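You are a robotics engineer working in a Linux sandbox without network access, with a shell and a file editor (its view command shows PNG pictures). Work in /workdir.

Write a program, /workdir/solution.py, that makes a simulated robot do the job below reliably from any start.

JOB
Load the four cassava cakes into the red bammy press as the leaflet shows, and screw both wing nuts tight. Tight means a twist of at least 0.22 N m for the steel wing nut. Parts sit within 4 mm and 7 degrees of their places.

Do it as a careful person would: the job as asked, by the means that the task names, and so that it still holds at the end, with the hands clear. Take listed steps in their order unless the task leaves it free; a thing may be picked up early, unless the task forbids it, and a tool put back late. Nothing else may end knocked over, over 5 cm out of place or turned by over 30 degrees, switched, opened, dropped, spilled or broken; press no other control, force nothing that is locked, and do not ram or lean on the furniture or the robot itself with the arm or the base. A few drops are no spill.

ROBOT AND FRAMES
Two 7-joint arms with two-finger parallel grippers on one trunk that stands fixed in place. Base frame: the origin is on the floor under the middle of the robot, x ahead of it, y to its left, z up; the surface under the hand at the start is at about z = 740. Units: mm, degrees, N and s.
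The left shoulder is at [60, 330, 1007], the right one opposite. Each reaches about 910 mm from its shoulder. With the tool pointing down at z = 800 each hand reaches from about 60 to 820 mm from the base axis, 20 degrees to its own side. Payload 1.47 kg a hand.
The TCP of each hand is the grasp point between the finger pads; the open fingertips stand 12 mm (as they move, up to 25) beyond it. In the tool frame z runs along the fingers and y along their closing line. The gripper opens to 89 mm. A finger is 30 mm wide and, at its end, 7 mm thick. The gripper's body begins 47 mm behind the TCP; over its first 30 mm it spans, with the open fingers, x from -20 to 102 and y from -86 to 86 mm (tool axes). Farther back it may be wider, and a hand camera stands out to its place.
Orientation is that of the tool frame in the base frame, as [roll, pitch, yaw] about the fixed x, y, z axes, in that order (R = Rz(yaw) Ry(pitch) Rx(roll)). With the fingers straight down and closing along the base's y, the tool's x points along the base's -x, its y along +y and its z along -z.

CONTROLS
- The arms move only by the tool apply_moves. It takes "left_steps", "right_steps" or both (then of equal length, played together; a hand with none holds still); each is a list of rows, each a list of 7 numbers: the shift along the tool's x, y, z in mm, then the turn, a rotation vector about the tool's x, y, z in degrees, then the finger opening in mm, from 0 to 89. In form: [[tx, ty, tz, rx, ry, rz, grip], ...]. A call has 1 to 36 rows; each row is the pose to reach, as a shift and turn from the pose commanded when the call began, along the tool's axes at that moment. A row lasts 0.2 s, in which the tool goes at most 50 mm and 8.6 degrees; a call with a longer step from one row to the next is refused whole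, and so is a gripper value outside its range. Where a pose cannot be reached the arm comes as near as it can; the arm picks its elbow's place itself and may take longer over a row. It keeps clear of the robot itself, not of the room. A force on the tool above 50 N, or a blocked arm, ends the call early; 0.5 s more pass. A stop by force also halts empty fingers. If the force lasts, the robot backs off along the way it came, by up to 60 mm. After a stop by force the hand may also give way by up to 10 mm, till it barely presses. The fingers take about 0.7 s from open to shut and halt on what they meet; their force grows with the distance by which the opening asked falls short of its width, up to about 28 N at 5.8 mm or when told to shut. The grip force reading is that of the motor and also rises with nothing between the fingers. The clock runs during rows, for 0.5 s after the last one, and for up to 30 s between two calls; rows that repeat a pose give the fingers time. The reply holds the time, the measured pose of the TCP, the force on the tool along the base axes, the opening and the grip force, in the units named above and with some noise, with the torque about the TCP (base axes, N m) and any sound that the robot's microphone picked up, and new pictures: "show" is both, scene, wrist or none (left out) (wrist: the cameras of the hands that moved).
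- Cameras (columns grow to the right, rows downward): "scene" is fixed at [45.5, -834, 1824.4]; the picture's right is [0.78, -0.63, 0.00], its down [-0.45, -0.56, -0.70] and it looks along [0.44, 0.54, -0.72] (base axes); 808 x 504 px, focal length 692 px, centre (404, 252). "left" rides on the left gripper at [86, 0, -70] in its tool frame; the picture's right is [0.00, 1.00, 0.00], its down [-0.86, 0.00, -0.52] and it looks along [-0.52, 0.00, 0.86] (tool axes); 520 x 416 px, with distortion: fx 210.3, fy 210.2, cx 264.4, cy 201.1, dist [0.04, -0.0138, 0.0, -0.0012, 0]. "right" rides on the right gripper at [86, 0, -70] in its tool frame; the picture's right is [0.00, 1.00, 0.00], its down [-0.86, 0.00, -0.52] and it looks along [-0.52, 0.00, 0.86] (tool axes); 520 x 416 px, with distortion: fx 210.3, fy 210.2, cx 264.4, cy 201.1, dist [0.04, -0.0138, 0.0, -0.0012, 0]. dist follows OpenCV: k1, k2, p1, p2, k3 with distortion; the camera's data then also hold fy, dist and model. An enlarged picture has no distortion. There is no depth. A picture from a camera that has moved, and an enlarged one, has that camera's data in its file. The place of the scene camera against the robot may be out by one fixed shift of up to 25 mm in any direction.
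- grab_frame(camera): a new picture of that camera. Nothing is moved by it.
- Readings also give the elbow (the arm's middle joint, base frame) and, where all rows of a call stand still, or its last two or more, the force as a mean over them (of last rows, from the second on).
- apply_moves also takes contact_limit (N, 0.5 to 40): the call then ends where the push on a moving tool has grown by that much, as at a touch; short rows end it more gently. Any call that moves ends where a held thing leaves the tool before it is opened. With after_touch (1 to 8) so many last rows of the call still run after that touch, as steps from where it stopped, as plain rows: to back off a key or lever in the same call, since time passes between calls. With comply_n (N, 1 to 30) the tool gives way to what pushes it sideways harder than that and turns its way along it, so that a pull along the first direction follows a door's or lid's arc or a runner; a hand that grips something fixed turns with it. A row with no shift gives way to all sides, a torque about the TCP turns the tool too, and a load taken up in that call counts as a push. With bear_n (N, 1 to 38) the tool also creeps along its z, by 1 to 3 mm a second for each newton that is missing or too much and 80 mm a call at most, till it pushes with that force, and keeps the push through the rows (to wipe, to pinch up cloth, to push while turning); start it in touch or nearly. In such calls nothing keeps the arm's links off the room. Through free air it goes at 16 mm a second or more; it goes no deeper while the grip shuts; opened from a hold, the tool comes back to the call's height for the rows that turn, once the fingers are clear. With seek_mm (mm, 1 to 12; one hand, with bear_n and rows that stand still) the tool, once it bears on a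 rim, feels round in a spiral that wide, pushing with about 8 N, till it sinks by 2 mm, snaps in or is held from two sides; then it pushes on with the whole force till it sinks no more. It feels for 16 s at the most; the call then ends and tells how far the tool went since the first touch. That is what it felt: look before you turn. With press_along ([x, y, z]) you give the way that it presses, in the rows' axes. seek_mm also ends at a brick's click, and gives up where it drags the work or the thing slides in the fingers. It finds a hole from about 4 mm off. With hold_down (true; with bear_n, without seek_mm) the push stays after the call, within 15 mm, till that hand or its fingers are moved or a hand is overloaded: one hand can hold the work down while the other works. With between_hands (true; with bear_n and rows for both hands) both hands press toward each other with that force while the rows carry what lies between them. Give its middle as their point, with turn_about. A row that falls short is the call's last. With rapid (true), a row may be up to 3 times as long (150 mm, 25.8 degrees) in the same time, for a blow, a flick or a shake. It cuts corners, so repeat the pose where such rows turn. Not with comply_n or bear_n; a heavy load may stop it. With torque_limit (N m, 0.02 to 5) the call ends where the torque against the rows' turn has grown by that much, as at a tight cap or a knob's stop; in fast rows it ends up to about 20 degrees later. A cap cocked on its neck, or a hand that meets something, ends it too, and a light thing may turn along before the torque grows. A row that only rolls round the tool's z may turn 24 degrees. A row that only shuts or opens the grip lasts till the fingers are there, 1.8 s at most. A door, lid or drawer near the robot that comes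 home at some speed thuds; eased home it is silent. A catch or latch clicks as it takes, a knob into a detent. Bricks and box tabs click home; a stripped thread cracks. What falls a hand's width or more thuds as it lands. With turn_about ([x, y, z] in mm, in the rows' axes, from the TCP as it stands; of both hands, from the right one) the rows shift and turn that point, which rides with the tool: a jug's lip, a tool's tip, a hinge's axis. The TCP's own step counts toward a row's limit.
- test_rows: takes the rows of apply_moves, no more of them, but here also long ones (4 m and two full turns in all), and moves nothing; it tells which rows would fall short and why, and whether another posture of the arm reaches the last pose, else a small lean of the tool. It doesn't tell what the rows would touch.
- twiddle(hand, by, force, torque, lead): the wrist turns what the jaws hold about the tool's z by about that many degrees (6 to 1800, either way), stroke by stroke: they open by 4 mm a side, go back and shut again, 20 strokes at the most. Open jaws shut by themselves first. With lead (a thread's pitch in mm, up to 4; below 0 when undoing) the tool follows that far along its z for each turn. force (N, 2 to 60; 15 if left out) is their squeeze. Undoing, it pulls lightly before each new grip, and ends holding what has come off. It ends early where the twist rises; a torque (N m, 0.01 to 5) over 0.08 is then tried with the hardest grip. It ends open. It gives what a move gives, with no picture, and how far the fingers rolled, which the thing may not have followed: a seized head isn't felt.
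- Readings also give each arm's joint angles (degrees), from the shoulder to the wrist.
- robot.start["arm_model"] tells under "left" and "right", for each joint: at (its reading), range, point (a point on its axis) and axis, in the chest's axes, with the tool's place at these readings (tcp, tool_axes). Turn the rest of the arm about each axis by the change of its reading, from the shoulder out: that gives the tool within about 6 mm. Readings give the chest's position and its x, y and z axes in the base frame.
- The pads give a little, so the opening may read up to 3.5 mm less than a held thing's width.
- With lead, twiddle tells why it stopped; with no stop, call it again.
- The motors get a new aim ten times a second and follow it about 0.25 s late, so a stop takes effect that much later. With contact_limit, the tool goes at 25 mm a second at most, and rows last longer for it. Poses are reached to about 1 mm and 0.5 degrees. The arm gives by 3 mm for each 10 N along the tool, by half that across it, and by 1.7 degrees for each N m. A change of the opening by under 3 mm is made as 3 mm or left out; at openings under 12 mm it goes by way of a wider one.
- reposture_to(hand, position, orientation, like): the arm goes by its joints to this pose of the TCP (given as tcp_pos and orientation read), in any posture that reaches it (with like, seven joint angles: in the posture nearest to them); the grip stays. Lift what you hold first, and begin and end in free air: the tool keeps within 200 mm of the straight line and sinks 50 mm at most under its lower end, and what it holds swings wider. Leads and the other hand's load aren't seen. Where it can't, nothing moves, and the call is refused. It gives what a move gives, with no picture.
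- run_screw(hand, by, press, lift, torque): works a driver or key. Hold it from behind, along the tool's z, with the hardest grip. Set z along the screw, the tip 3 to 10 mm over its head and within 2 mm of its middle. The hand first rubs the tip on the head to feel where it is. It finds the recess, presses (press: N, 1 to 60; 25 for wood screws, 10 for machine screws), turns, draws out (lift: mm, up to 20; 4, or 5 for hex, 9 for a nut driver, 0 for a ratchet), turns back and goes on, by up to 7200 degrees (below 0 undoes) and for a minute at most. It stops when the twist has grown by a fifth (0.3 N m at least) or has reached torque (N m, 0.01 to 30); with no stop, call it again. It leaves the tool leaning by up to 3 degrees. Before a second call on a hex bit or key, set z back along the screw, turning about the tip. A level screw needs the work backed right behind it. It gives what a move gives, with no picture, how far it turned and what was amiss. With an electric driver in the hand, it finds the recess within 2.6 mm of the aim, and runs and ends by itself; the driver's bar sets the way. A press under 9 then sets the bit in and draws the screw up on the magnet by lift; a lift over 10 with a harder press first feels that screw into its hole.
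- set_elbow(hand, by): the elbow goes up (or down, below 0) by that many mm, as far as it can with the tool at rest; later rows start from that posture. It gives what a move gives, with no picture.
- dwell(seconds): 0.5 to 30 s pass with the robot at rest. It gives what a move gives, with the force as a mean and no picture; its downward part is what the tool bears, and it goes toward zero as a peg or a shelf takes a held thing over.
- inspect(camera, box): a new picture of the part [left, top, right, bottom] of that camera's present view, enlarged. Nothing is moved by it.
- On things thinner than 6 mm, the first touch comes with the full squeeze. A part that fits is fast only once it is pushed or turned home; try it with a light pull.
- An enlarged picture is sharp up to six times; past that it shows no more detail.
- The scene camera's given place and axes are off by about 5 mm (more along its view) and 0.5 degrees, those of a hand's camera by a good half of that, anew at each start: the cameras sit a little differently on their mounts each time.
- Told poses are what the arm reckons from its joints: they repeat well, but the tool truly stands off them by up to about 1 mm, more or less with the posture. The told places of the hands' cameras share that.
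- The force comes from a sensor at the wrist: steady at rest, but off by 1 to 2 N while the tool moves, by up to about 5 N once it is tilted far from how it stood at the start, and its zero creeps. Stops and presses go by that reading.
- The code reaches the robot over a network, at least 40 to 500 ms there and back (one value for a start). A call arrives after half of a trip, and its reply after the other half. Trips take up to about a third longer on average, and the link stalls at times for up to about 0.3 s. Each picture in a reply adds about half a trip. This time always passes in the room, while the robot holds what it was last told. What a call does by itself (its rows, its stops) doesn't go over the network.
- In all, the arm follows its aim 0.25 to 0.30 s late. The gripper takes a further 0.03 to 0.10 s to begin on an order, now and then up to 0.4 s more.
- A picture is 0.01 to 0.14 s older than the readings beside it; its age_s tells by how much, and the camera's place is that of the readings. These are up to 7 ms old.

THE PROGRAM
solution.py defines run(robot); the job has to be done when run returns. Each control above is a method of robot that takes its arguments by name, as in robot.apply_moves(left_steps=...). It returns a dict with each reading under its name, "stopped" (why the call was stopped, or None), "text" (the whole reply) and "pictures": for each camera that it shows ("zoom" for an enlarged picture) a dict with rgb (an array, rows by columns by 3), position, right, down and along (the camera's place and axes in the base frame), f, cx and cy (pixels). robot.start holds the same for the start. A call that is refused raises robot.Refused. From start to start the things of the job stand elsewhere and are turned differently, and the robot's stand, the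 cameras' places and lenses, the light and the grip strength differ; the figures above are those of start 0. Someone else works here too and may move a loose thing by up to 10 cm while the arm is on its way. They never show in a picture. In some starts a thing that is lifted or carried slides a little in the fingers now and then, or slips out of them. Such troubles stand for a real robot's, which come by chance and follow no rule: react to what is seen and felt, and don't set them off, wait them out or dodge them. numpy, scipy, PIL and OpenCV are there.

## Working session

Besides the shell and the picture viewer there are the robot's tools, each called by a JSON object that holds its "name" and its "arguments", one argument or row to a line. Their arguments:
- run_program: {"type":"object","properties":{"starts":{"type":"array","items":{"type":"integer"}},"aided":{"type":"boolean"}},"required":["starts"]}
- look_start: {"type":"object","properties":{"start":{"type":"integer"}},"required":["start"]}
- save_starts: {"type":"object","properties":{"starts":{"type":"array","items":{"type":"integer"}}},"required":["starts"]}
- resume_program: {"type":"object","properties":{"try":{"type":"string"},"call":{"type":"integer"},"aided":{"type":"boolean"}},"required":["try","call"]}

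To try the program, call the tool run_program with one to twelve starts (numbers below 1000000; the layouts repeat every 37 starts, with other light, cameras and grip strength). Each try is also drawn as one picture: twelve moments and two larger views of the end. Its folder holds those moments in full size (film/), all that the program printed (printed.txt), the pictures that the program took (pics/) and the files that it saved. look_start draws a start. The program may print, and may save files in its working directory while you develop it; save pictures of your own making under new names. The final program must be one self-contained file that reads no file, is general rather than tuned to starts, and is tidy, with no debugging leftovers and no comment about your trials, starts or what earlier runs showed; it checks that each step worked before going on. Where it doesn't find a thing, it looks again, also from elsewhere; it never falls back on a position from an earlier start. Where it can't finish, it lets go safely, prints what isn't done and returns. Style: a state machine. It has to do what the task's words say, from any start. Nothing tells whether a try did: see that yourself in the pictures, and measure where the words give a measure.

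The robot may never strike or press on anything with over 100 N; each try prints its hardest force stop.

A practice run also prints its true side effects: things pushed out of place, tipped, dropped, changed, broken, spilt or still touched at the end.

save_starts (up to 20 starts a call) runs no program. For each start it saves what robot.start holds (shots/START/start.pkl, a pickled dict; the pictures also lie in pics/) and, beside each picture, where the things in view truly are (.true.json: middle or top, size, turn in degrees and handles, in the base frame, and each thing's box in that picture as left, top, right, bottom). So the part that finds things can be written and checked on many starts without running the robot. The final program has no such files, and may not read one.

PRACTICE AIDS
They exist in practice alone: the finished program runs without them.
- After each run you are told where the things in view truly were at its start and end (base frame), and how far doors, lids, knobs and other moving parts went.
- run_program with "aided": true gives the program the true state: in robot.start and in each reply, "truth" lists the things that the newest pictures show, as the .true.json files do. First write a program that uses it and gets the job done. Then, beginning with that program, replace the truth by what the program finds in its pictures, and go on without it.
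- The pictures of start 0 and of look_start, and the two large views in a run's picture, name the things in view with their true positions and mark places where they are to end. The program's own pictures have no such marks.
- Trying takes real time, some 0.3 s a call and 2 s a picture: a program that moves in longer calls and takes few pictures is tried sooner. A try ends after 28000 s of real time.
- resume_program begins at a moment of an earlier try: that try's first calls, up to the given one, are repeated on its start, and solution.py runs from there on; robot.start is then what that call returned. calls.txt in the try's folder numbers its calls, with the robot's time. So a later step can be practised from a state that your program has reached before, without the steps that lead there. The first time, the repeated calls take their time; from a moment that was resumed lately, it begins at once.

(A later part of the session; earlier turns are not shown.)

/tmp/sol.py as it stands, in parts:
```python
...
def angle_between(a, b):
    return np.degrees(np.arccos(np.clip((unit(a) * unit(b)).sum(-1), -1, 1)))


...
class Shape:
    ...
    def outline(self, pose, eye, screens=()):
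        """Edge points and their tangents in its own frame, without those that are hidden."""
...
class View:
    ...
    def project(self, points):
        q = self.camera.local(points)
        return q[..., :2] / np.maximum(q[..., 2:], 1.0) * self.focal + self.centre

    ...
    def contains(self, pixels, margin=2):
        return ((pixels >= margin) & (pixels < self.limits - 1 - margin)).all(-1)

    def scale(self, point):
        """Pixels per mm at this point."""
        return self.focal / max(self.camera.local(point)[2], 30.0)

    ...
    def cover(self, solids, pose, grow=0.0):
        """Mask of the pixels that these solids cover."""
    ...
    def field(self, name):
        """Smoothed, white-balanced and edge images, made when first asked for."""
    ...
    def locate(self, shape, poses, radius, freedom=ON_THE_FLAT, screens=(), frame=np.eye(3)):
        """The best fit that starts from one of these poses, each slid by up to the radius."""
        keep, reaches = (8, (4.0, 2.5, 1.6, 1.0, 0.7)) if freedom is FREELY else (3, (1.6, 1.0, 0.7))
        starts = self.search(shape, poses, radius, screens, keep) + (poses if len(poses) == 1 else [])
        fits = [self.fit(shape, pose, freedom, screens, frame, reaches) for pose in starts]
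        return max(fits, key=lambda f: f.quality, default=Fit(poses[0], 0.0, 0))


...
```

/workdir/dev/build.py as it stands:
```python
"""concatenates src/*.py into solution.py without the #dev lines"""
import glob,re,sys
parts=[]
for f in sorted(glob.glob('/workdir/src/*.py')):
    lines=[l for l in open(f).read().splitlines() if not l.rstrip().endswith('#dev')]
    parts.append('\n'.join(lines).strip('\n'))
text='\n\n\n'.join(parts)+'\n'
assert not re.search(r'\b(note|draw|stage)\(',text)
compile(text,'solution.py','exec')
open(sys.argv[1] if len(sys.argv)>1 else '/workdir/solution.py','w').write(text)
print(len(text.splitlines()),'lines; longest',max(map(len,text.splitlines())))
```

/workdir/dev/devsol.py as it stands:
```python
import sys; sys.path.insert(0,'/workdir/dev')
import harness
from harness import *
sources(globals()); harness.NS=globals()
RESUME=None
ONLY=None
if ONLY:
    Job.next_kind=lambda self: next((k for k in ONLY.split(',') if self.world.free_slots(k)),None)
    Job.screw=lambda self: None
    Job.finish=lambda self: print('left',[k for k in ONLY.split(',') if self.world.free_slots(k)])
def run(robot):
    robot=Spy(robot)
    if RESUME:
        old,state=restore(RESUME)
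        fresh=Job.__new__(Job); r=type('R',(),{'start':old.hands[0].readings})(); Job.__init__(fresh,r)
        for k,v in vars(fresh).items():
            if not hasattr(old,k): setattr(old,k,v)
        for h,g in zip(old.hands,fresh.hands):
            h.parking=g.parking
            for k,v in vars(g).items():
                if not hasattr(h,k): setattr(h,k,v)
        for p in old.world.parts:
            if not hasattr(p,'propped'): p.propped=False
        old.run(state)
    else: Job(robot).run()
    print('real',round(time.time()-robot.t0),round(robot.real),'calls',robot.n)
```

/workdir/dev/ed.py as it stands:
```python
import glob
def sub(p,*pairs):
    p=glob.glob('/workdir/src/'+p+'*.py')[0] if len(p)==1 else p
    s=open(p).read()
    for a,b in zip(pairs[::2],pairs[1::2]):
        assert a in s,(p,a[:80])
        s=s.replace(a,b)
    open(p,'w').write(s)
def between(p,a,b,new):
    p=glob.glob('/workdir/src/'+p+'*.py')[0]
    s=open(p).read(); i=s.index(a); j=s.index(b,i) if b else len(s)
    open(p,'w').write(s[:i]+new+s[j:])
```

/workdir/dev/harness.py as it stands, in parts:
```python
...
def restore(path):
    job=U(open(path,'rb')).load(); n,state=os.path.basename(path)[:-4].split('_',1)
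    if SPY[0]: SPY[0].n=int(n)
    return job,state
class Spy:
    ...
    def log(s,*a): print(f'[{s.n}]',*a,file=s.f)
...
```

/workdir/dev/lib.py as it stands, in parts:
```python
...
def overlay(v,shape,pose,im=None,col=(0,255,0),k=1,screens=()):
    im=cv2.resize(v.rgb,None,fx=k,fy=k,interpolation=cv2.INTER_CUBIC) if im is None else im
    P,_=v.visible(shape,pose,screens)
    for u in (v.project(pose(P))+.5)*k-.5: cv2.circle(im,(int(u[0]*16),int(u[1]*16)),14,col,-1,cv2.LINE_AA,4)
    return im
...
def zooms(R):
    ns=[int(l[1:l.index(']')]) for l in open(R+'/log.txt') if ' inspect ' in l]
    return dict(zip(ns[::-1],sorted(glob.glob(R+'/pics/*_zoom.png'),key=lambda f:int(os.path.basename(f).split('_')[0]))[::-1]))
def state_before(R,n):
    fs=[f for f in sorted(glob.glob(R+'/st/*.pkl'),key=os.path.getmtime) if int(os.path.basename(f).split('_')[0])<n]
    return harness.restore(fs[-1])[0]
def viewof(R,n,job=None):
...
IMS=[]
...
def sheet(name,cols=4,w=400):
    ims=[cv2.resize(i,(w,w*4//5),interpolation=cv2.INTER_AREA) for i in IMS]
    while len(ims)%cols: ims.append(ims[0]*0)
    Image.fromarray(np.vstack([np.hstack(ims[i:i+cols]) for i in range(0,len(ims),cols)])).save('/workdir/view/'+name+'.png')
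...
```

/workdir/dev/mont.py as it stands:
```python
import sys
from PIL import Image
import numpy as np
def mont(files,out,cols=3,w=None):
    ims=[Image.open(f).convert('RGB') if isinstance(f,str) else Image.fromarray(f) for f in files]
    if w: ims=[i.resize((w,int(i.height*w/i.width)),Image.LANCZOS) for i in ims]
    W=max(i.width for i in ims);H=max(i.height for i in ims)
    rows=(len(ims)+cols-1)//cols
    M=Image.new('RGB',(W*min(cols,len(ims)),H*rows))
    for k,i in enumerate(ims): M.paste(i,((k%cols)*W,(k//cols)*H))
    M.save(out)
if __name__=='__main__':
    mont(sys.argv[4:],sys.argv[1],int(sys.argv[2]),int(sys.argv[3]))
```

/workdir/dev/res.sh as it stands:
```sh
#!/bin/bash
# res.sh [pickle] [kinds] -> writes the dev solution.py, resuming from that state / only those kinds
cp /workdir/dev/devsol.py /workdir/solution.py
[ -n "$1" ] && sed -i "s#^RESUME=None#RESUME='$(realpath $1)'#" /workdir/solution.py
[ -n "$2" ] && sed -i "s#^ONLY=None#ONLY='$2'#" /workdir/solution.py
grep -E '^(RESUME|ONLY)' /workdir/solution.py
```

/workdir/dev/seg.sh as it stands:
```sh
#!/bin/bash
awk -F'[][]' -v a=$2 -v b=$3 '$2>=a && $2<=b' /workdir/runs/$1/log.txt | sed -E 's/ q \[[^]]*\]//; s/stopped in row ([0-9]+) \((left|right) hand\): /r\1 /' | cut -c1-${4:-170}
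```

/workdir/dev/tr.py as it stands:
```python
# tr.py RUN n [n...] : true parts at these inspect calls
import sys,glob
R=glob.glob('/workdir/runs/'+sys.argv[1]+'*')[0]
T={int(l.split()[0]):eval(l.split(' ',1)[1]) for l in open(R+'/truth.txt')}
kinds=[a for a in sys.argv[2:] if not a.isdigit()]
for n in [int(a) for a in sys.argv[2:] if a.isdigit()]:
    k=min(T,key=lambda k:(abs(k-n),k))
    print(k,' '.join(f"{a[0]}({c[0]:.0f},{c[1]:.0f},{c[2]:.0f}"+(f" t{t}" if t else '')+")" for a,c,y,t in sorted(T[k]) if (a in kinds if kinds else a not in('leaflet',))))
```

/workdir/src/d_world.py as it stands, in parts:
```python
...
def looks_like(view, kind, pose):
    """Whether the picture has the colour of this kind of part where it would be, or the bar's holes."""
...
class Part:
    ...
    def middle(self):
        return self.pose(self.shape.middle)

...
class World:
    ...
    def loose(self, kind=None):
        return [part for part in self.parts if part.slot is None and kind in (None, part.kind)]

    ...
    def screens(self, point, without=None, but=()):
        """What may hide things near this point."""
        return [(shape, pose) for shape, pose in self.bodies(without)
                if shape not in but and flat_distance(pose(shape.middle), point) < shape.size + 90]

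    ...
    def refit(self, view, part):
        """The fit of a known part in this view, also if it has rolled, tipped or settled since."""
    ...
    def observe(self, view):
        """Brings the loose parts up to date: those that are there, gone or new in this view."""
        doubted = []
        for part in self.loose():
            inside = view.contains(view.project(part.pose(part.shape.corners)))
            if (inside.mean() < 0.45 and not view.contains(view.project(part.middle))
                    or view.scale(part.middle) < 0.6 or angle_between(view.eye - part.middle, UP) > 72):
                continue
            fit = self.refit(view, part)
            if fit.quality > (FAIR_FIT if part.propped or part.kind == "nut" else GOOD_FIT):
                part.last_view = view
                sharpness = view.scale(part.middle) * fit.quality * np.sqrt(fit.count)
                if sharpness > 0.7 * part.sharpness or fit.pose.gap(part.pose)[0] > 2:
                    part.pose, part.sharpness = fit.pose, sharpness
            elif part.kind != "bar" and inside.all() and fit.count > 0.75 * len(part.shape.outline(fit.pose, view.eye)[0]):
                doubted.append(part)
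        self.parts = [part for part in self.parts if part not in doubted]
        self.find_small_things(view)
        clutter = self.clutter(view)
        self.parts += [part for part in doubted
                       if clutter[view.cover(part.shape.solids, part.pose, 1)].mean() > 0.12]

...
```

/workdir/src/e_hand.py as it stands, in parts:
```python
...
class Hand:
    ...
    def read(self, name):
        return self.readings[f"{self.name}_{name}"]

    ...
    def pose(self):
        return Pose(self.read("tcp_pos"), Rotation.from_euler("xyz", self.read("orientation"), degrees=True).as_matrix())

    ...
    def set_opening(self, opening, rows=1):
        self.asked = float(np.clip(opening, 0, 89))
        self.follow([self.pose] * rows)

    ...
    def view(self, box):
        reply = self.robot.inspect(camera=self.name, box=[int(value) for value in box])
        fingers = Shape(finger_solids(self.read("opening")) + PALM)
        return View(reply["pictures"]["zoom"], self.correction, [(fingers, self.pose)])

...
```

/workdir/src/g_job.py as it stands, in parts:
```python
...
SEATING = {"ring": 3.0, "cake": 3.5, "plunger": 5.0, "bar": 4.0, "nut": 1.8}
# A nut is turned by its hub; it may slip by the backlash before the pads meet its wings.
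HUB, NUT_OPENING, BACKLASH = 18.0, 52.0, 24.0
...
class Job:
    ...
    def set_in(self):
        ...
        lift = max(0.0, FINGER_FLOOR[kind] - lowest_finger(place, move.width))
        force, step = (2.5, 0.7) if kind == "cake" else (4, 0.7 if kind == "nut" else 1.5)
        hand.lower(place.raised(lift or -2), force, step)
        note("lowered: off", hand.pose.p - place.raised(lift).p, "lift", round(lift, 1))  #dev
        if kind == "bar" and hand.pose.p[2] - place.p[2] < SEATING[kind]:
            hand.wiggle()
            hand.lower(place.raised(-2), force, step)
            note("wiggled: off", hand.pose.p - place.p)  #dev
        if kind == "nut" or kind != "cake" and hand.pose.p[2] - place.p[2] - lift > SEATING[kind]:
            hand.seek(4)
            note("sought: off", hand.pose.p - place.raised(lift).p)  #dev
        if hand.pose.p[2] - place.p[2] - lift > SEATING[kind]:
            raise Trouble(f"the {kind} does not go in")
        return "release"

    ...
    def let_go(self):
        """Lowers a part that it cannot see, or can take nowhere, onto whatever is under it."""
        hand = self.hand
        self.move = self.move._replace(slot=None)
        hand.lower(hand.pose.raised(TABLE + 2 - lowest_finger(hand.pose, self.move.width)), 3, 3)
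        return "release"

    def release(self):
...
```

```bash
cd /workdir; python - <<'P'
import sys; sys.path.insert(0,'dev')
from ed import *
sub('g','''# A nut is turned by its hub''','''# If it stops higher than this, the hand feels round for the hole.
FEELING = {**SEATING, "cake": np.inf, "nut": 0.6}
# A nut is turned by its hub''',
'''        if kind == "nut" or kind != "cake" and hand.pose.p[2] - place.p[2] - lift > SEATING[kind]:''',
'''        if hand.pose.p[2] - place.p[2] - lift > FEELING[kind]:''',
'''        hand = self.hand
        self.focus = (hand.pose @ self.held)(self.move.part.shape.middle)
        for gap in (2, 8) if self.move.part.kind == "cake" else (8,):
            hand.set_opening(self.move.width + gap)
''','''        """Opens in two steps for a cake, and widely round a nut that sits loosely on its stud."""
        hand, move = self.hand, self.move
        self.focus = (hand.pose @ self.held)(move.part.shape.middle)
        for gap in {"cake": (2, 8), "nut": (8 if move.slot is None else 30,)}.get(move.part.kind, (8,)):
            hand.set_opening(move.width + gap)
''')
P
cat > dev/vanish.py <<'P'
# vanish.py RUNNO: loose parts that leave the world's list (or change pose much) without being handled
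exec(open('/workdir/dev/lib.py').read())
for R in sorted(glob.glob(f'/workdir/runs/{sys.argv[1]}_start*')):
    fs=sorted(glob.glob(R+'/st/*.pkl'),key=os.path.getmtime); last=None; out=[]
    for f in fs:
        job,state=harness.restore(f); now=[(p.kind,p.middle,p.pose.lean,p.propped) for p in job.world.loose()]
        if last is not None:
            for k,m,le,pr in last[0]:
                handled=last[1].move is not None and np.linalg.norm(last[1].move.part.middle-m)<1 and last[2]=='fetch'
                same=[q for q in now if q[0]==k and np.linalg.norm(q[1]-m)<9]
                if not handled and not same: out.append(f"-{k}{m.round().astype(int).tolist()}@{os.path.basename(f)[:3]}:{last[2]}")
            for k,m,le,pr in now:
                if pr and not any(q[3] and q[0]==k and np.linalg.norm(q[1]-m)<9 for q in last[0]): out.append(f"+propped {k}{m.round().astype(int).tolist()}@{os.path.basename(f)[:3]}:{last[2]}")
        last=(now,job,state)
    print(R[-8:],' '.join(out))
P
python dev/vanish.py 036
```

```text
start259 
start261 -ring[420, 190, 758]@084:choose -nut[674, -346, 751]@292:fetch +propped nut[670, -335, 760]@359:survey
start263 -ring[658, 43, 758]@079:choose -cake[593, -518, 755]@086:fetch -cake[691, -463, 755]@086:fetch
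start264 -ring[650, 87, 758]@095:choose -cake[699, -416, 755]@102:fetch -nut[692, -423, 753]@120:fetch -nut[766, -340, 751]@208:fetch -nut[755, -345, 749]@255:fetch +propped nut[658, -19, 849]@348:search -nut[495, -87, 751]@361:check
start266 -nut[538, 92, 751]@281:check
start268 -ring[607, 235, 758]@074:choose -nut[457, -159, 751]@325:check
start270 -ring[514, 119, 758]@084:choose -cake[633, -413, 755]@092:fetch
start271 -ring[464, 175, 758]@098:choose
start273 -nut[604, 92, 751]@320:check
start275 
start276 -ring[711, 321, 758]@084:choose -cake[525, -487, 755]@119:fetch
start277 
```

```bash
cd /workdir; dev/seg.sh 036_start275 108 121 215 | grep -v "=="; python dev/tr.py 036_start275 110 116 120 cake; dev/seg.sh 036_start271 86 98 215 | grep -v "=="
```

```text
[108] r apply 3  t251 [619.5, -430.3, 776.8] [179.6, 0.2, 100.0] F [0.5, 0.3, 0.9] op 38.0 38.3 1.8 
[109] r apply 17  t256 [663.3, -109.1, 854.9] [-180.0, -0.5, 130.2] F [0.4, 0.1, -0.8] op 38.0 38.3 1.8 
[110] r inspect [152, 146, 372, 322]
[110] # held 0.88 90 [ 0.98 -0.15  4.99] lean 1.8
[110] # target 0.88 144 [-0.13  0.71  0.53]
[111] r apply 5  t258 [665.6, -109.1, 837.0] [180.0, 1.6, 130.1] F [0.0, 0.5, -0.8] op 38.0 38.3 1.8 
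[112] r apply 2  t259 [665.6, -109.0, 837.2] [180.0, 1.6, 130.1] F [0.1, 0.5, -0.4] op 38.0 38.3 1.8 
[113] r apply 2  t260 [664.7, -108.2, 837.1] [179.9, 0.9, 130.1] F [0.2, 0.5, -0.8] op 38.0 38.3 1.4 
[114] r apply 2  t262 [664.9, -108.8, 836.8] [180.0, 1.5, 130.1] F [0.4, 0.1, -0.6] op 38.0 38.3 1.9 
[115] r apply 21 {'contact_limit': 2.5} t264 [665.1, -108.7, 831.4] [-179.9, 1.5, 130.1] F [0.3, 0.5, -0.5] op 38.0 37.5 0.0 r9 the held thing left the tool; the commanded pose is now the measured one
[115] # lowered: off [0.09 0.   9.03] lift 24.6
[115] # TROUBLE the cake does not go in
[116] r inspect [156, 143, 366, 311]
[116] # held 0.53 105 [ 8.86 -0.35 -3.8 ] lean 17.9
[117] r apply 1  t266 [665.1, -108.7, 831.5] [180.0, 1.5, 130.1] F [0.3, 0.4, -0.4] op 50.0 49.7 0.0 
[118] r apply 8  t268 [665.3, -108.1, 901.7] [180.0, 1.5, 130.2] F [0.3, 0.4, -0.4] op 50.0 49.7 0.0 
[119] r apply 4  t270 [668.1, -116.1, 905.2] [179.9, 0.1, 120.3] F [0.0, 0.3, -0.4] op 89.0 88.3 0.0 
[120] r inspect [112, 42, 412, 282]
[120] # target 0.94 171 [0.08 0.5  0.41]
[120] # in slot cake 0 0.43 28 [-0.29 -0.22  0.24] lean 0.0
[120] # target 0.91 179 [0.26 0.26 0.26]
[120] # in slot cake 1 0.38 34 [ 1.86 -0.72 -0.18] lean 0.0
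[120] # target 0.97 182 [0.12 0.08 0.09]
[120] # in slot cake 2 0.95 44 [-0.    0.14 -0.  ] lean 0.1
[120] # target 0.92 168 [0.54 1.2  0.08]
[120] # in slot cake 3 0.6 43 [-3.1  -0.55 -1.01] lean 0.2
[120] # missing []
[120] # move cake right 0 16 [ 539.3 -429.9  755. ] 0 tilt 0 0
[121] r apply 14  t275 [537.6, -429.8, 848.0] [-179.9, -0.2, 89.8] F [0.1, -0.3, -0.3] op 56.0 55.6 0.0 
110 c(539,-510,755) c(539,-430,755) c(619,-510,755) c(663,-109,827 t1)
116 c(539,-510,755) c(539,-430,755) c(619,-510,755) c(664,-108,771)
120 c(539,-510,755) c(539,-430,755) c(619,-510,755) c(664,-108,771)
[86] r apply 19  t177 [592.7, -178.4, 824.9] [180.0, 0.0, 109.6] F [-0.2, -0.7, -0.1] op 42.0 49.7 27.7 
[87] r inspect [147, 150, 377, 334]
[87] # held 0.87 195 [ 0.49 -0.02 -0.01] lean 0.2
[87] # target 0.78 68 [-0.23 -1.32 -0.12]
[88] r apply 5  t178 [593.3, -179.4, 802.7] [180.0, 0.0, 109.6] F [-0.3, -0.4, -0.7] op 42.0 49.2 27.7 
[89] r apply 9 {'contact_limit': 4} t180 [594.3, -179.2, 798.0] [-179.6, -0.2, 109.6] F [0.2, -0.3, 0.1] op 42.0 49.2 27.6 r7 the force on the tool changed by as much as was asked; the commanded pose now lies on the
[89] # lowered: off [0.87 0.24 5.33] lift 0.0
[90] r apply 2 {'bear_n': 4.5, 'seek_mm': 4} t198 [592.4, -180.4, 798.2] [179.8, -0.4, 112.2] F [2.7, 3.7, 5.6] op 42.0 49.2 27.7 
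[90]     {'stopped': None, 'clock': 197.8, 'the right tool went since the first touch': [-1.5, -1.1, 0.1]} T [0.06, -0.05, -0.05]
[90] # sought: off [-1.03 -0.96  5.53]
[90] # TROUBLE the ring does not go in
[91] r apply 6  t200 [590.7, -184.1, 824.8] [-179.7, -0.4, 112.1] F [-0.1, -0.1, -0.8] op 42.0 49.2 27.4 
[92] r apply 9  t202 [593.6, -178.1, 825.6] [-179.9, 0.3, 110.1] F [0.0, -0.7, -0.3] op 42.0 49.2 27.5 
[93] r inspect [147, 149, 377, 333]
[93] # held 0.92 192 [-0.15 -0.08  5.04] lean 0.5
[93] # target 0.83 76 [-0.35 -1.41 -0.03]
[94] r apply 4  t204 [593.8, -179.4, 807.7] [-179.8, -0.4, 110.0] F [0.3, 0.0, -0.6] op 42.0 49.2 27.3 
[95] r apply 8 {'contact_limit': 4} t206 [594.0, -179.0, 797.9] [-179.9, -0.4, 110.0] F [0.9, 0.0, 1.9] op 42.0 49.2 27.3 
[95] # lowered: off [0.53 0.39 0.1 ] lift 0.0
[96] r apply 1  t207 [593.3, -179.5, 796.4] [-179.7, 0.1, 110.0] F [0.5, -0.6, -0.3] op 59.0 58.3 0.0 
[97] r apply 9  t210 [593.5, -179.6, 856.6] [-179.7, 0.1, 110.0] F [0.1, -0.5, -0.3] op 59.0 58.3 0.1 
[98] r inspect [183, 134, 343, 262]
[98] # in slot ring 2 0.91 209 [ 0.08 -0.88  0.23] lean 0.2
[98] # TROUBLE forced booking 1
[98] # move cake right 2 16 [ 530.86 -509.    755.  ] 0 tilt 0 0
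```

```bash
cd /workdir; cat > /tmp/t.py <<'P'
exec(open('/workdir/dev/lib.py').read())
for R,a,b in (('runs/036_start261',283,292),('runs/036_start264',201,208),('runs/036_start264',247,255),('runs/036_start264',96,101),('runs/036_start276',110,119)):
  L=open(R+'/log.txt').read()
  for n in [n for n in zooms(R) if a<=n<=b and f'[{n}] # pick shift' in L][::-1]:
    job=state_before(R,n); v=viewof(R,n,job); w=job.world
    im=v.rgb.copy(); before=list(w.loose())
    for p in before:
        inside=v.contains(v.project(p.pose(p.shape.corners)))
        if inside.mean()>0.45:
            fit=w.refit(v,p); raw=v.locate(p.shape,[p.pose],10,SLIDING if p.kind!='nut' else ON_THE_FLAT,w.screens(p.pose.p,p))
            if fit.quality<0.6: print(R,n,p.kind,p.middle.round(),'inside',inside.all(),'q',round(fit.quality,2),fit.count,'raw',round(raw.quality,2),raw.count,len(p.shape.outline(raw.pose,v.eye)[0]),looks_like(v,p.kind,raw.pose),np.median(v.field('soft')[v.cover(p.shape.solids,raw.pose)],axis=0),'angle',round(angle_between(v.eye - p.middle, UP)),'scale',round(v.scale(p.middle),2))
            overlay(v,p.shape,raw.pose,im)
    w.observe(v); print(n,'gone',[(p.kind,p.middle.round()) for p in before if p not in w.parts],'new',[(p.kind,p.middle.round()) for p in w.loose() if p not in before])
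    IMS.append(im)
sheet('a',3,480)
P
python /tmp/t.py
```

```text
runs/036_start261 289 nut [ 674. -346.  751.] inside True q 0.0 119 raw 0.28 119 125 False [143.09 118.76  81.77] angle 67 scale 0.96
289 gone [('nut', array([ 674., -346.,  751.]))] new []
203 gone [] new []
runs/036_start264 252 nut [ 755. -345.  749.] inside True q 0.36 151 raw 0.32 152 152 True [56.85 65.56 72.71] angle 26 scale 2.15
252 gone [('nut', array([ 755., -345.,  749.]))] new [('nut', array([ 768., -340.,  751.]))]
97 gone [] new []
112 gone [] new []
```

View /workdir/view/a.png

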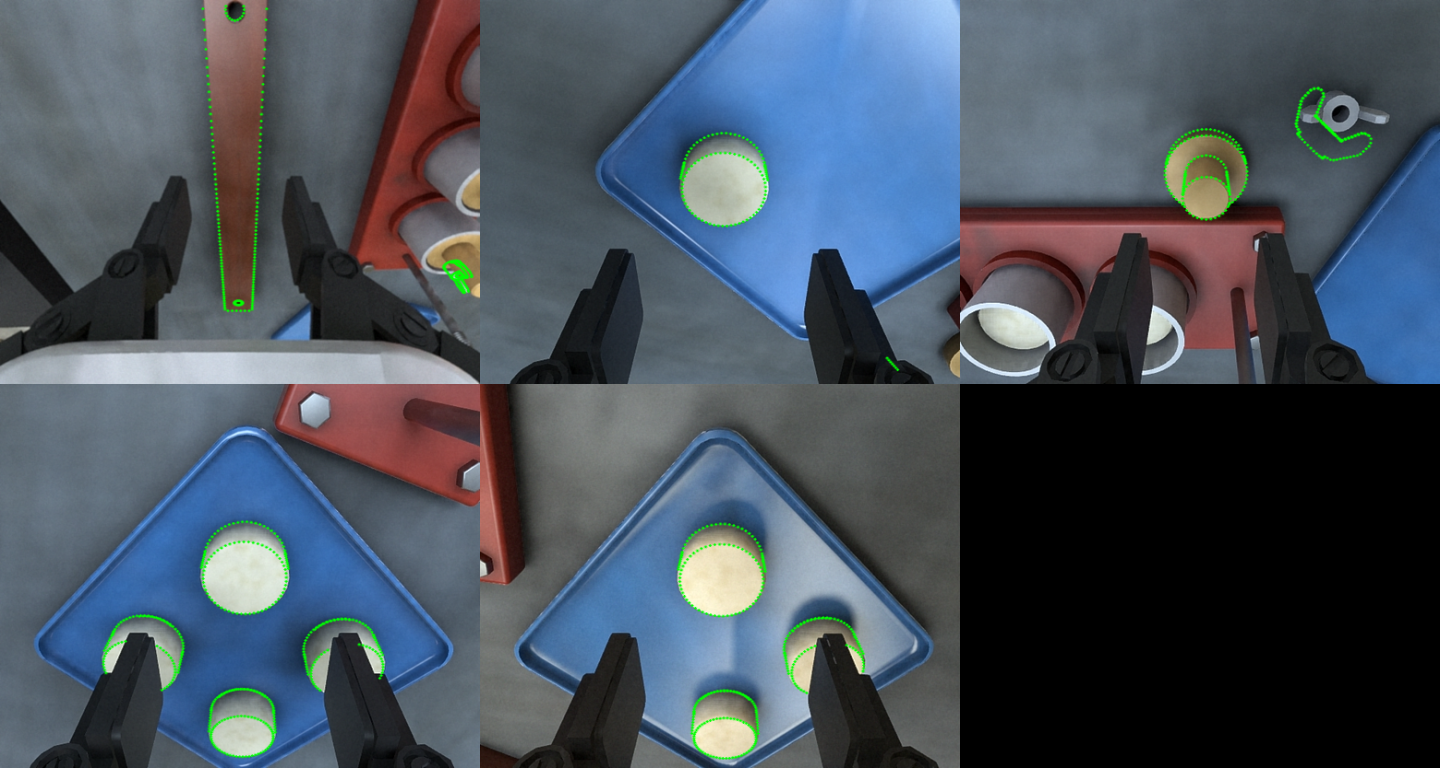

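```bash
cd /workdir; python - <<'P'
import sys; sys.path.insert(0,'dev')
from ed import *
sub('d','''            inside = view.contains(view.project(part.pose(part.shape.corners)))
            if (inside.mean() < 0.45 and not view.contains(view.project(part.middle))
                    or view.scale(part.middle) < 0.6 or angle_between(view.eye - part.middle, UP) > 72):
''','''            inside = view.contains(view.project(part.pose(part.shape.corners)))
            slant = angle_between(view.eye - part.middle, UP)
            if (inside.mean() < 0.45 and not view.contains(view.project(part.middle))
                    or view.scale(part.middle) < 0.6 or slant > 72):
''','''            elif part.kind != "bar" and inside.all() and fit.count > 0.75 * len(part.shape.outline(fit.pose, view.eye)[0]):
''','''            elif (part.kind != "bar" and inside.all() and slant < 58
                  and fit.count > 0.75 * len(part.shape.outline(fit.pose, view.eye)[0])):
''')
P
dev/res.sh; python dev/build.py /tmp/built.py; wc -l /tmp/built.py; python -m pyflakes /tmp/built.py 2>&1 | head; df -h /workdir | tail -1; du -sh runs
```

```text
RESUME=None
ONLY=None
2000 lines; longest 133
2000 /tmp/built.py
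python3.13: No module named pyflakes
/dev/vda        252G  5.5G   76G   7% /
4.1G	runs
```

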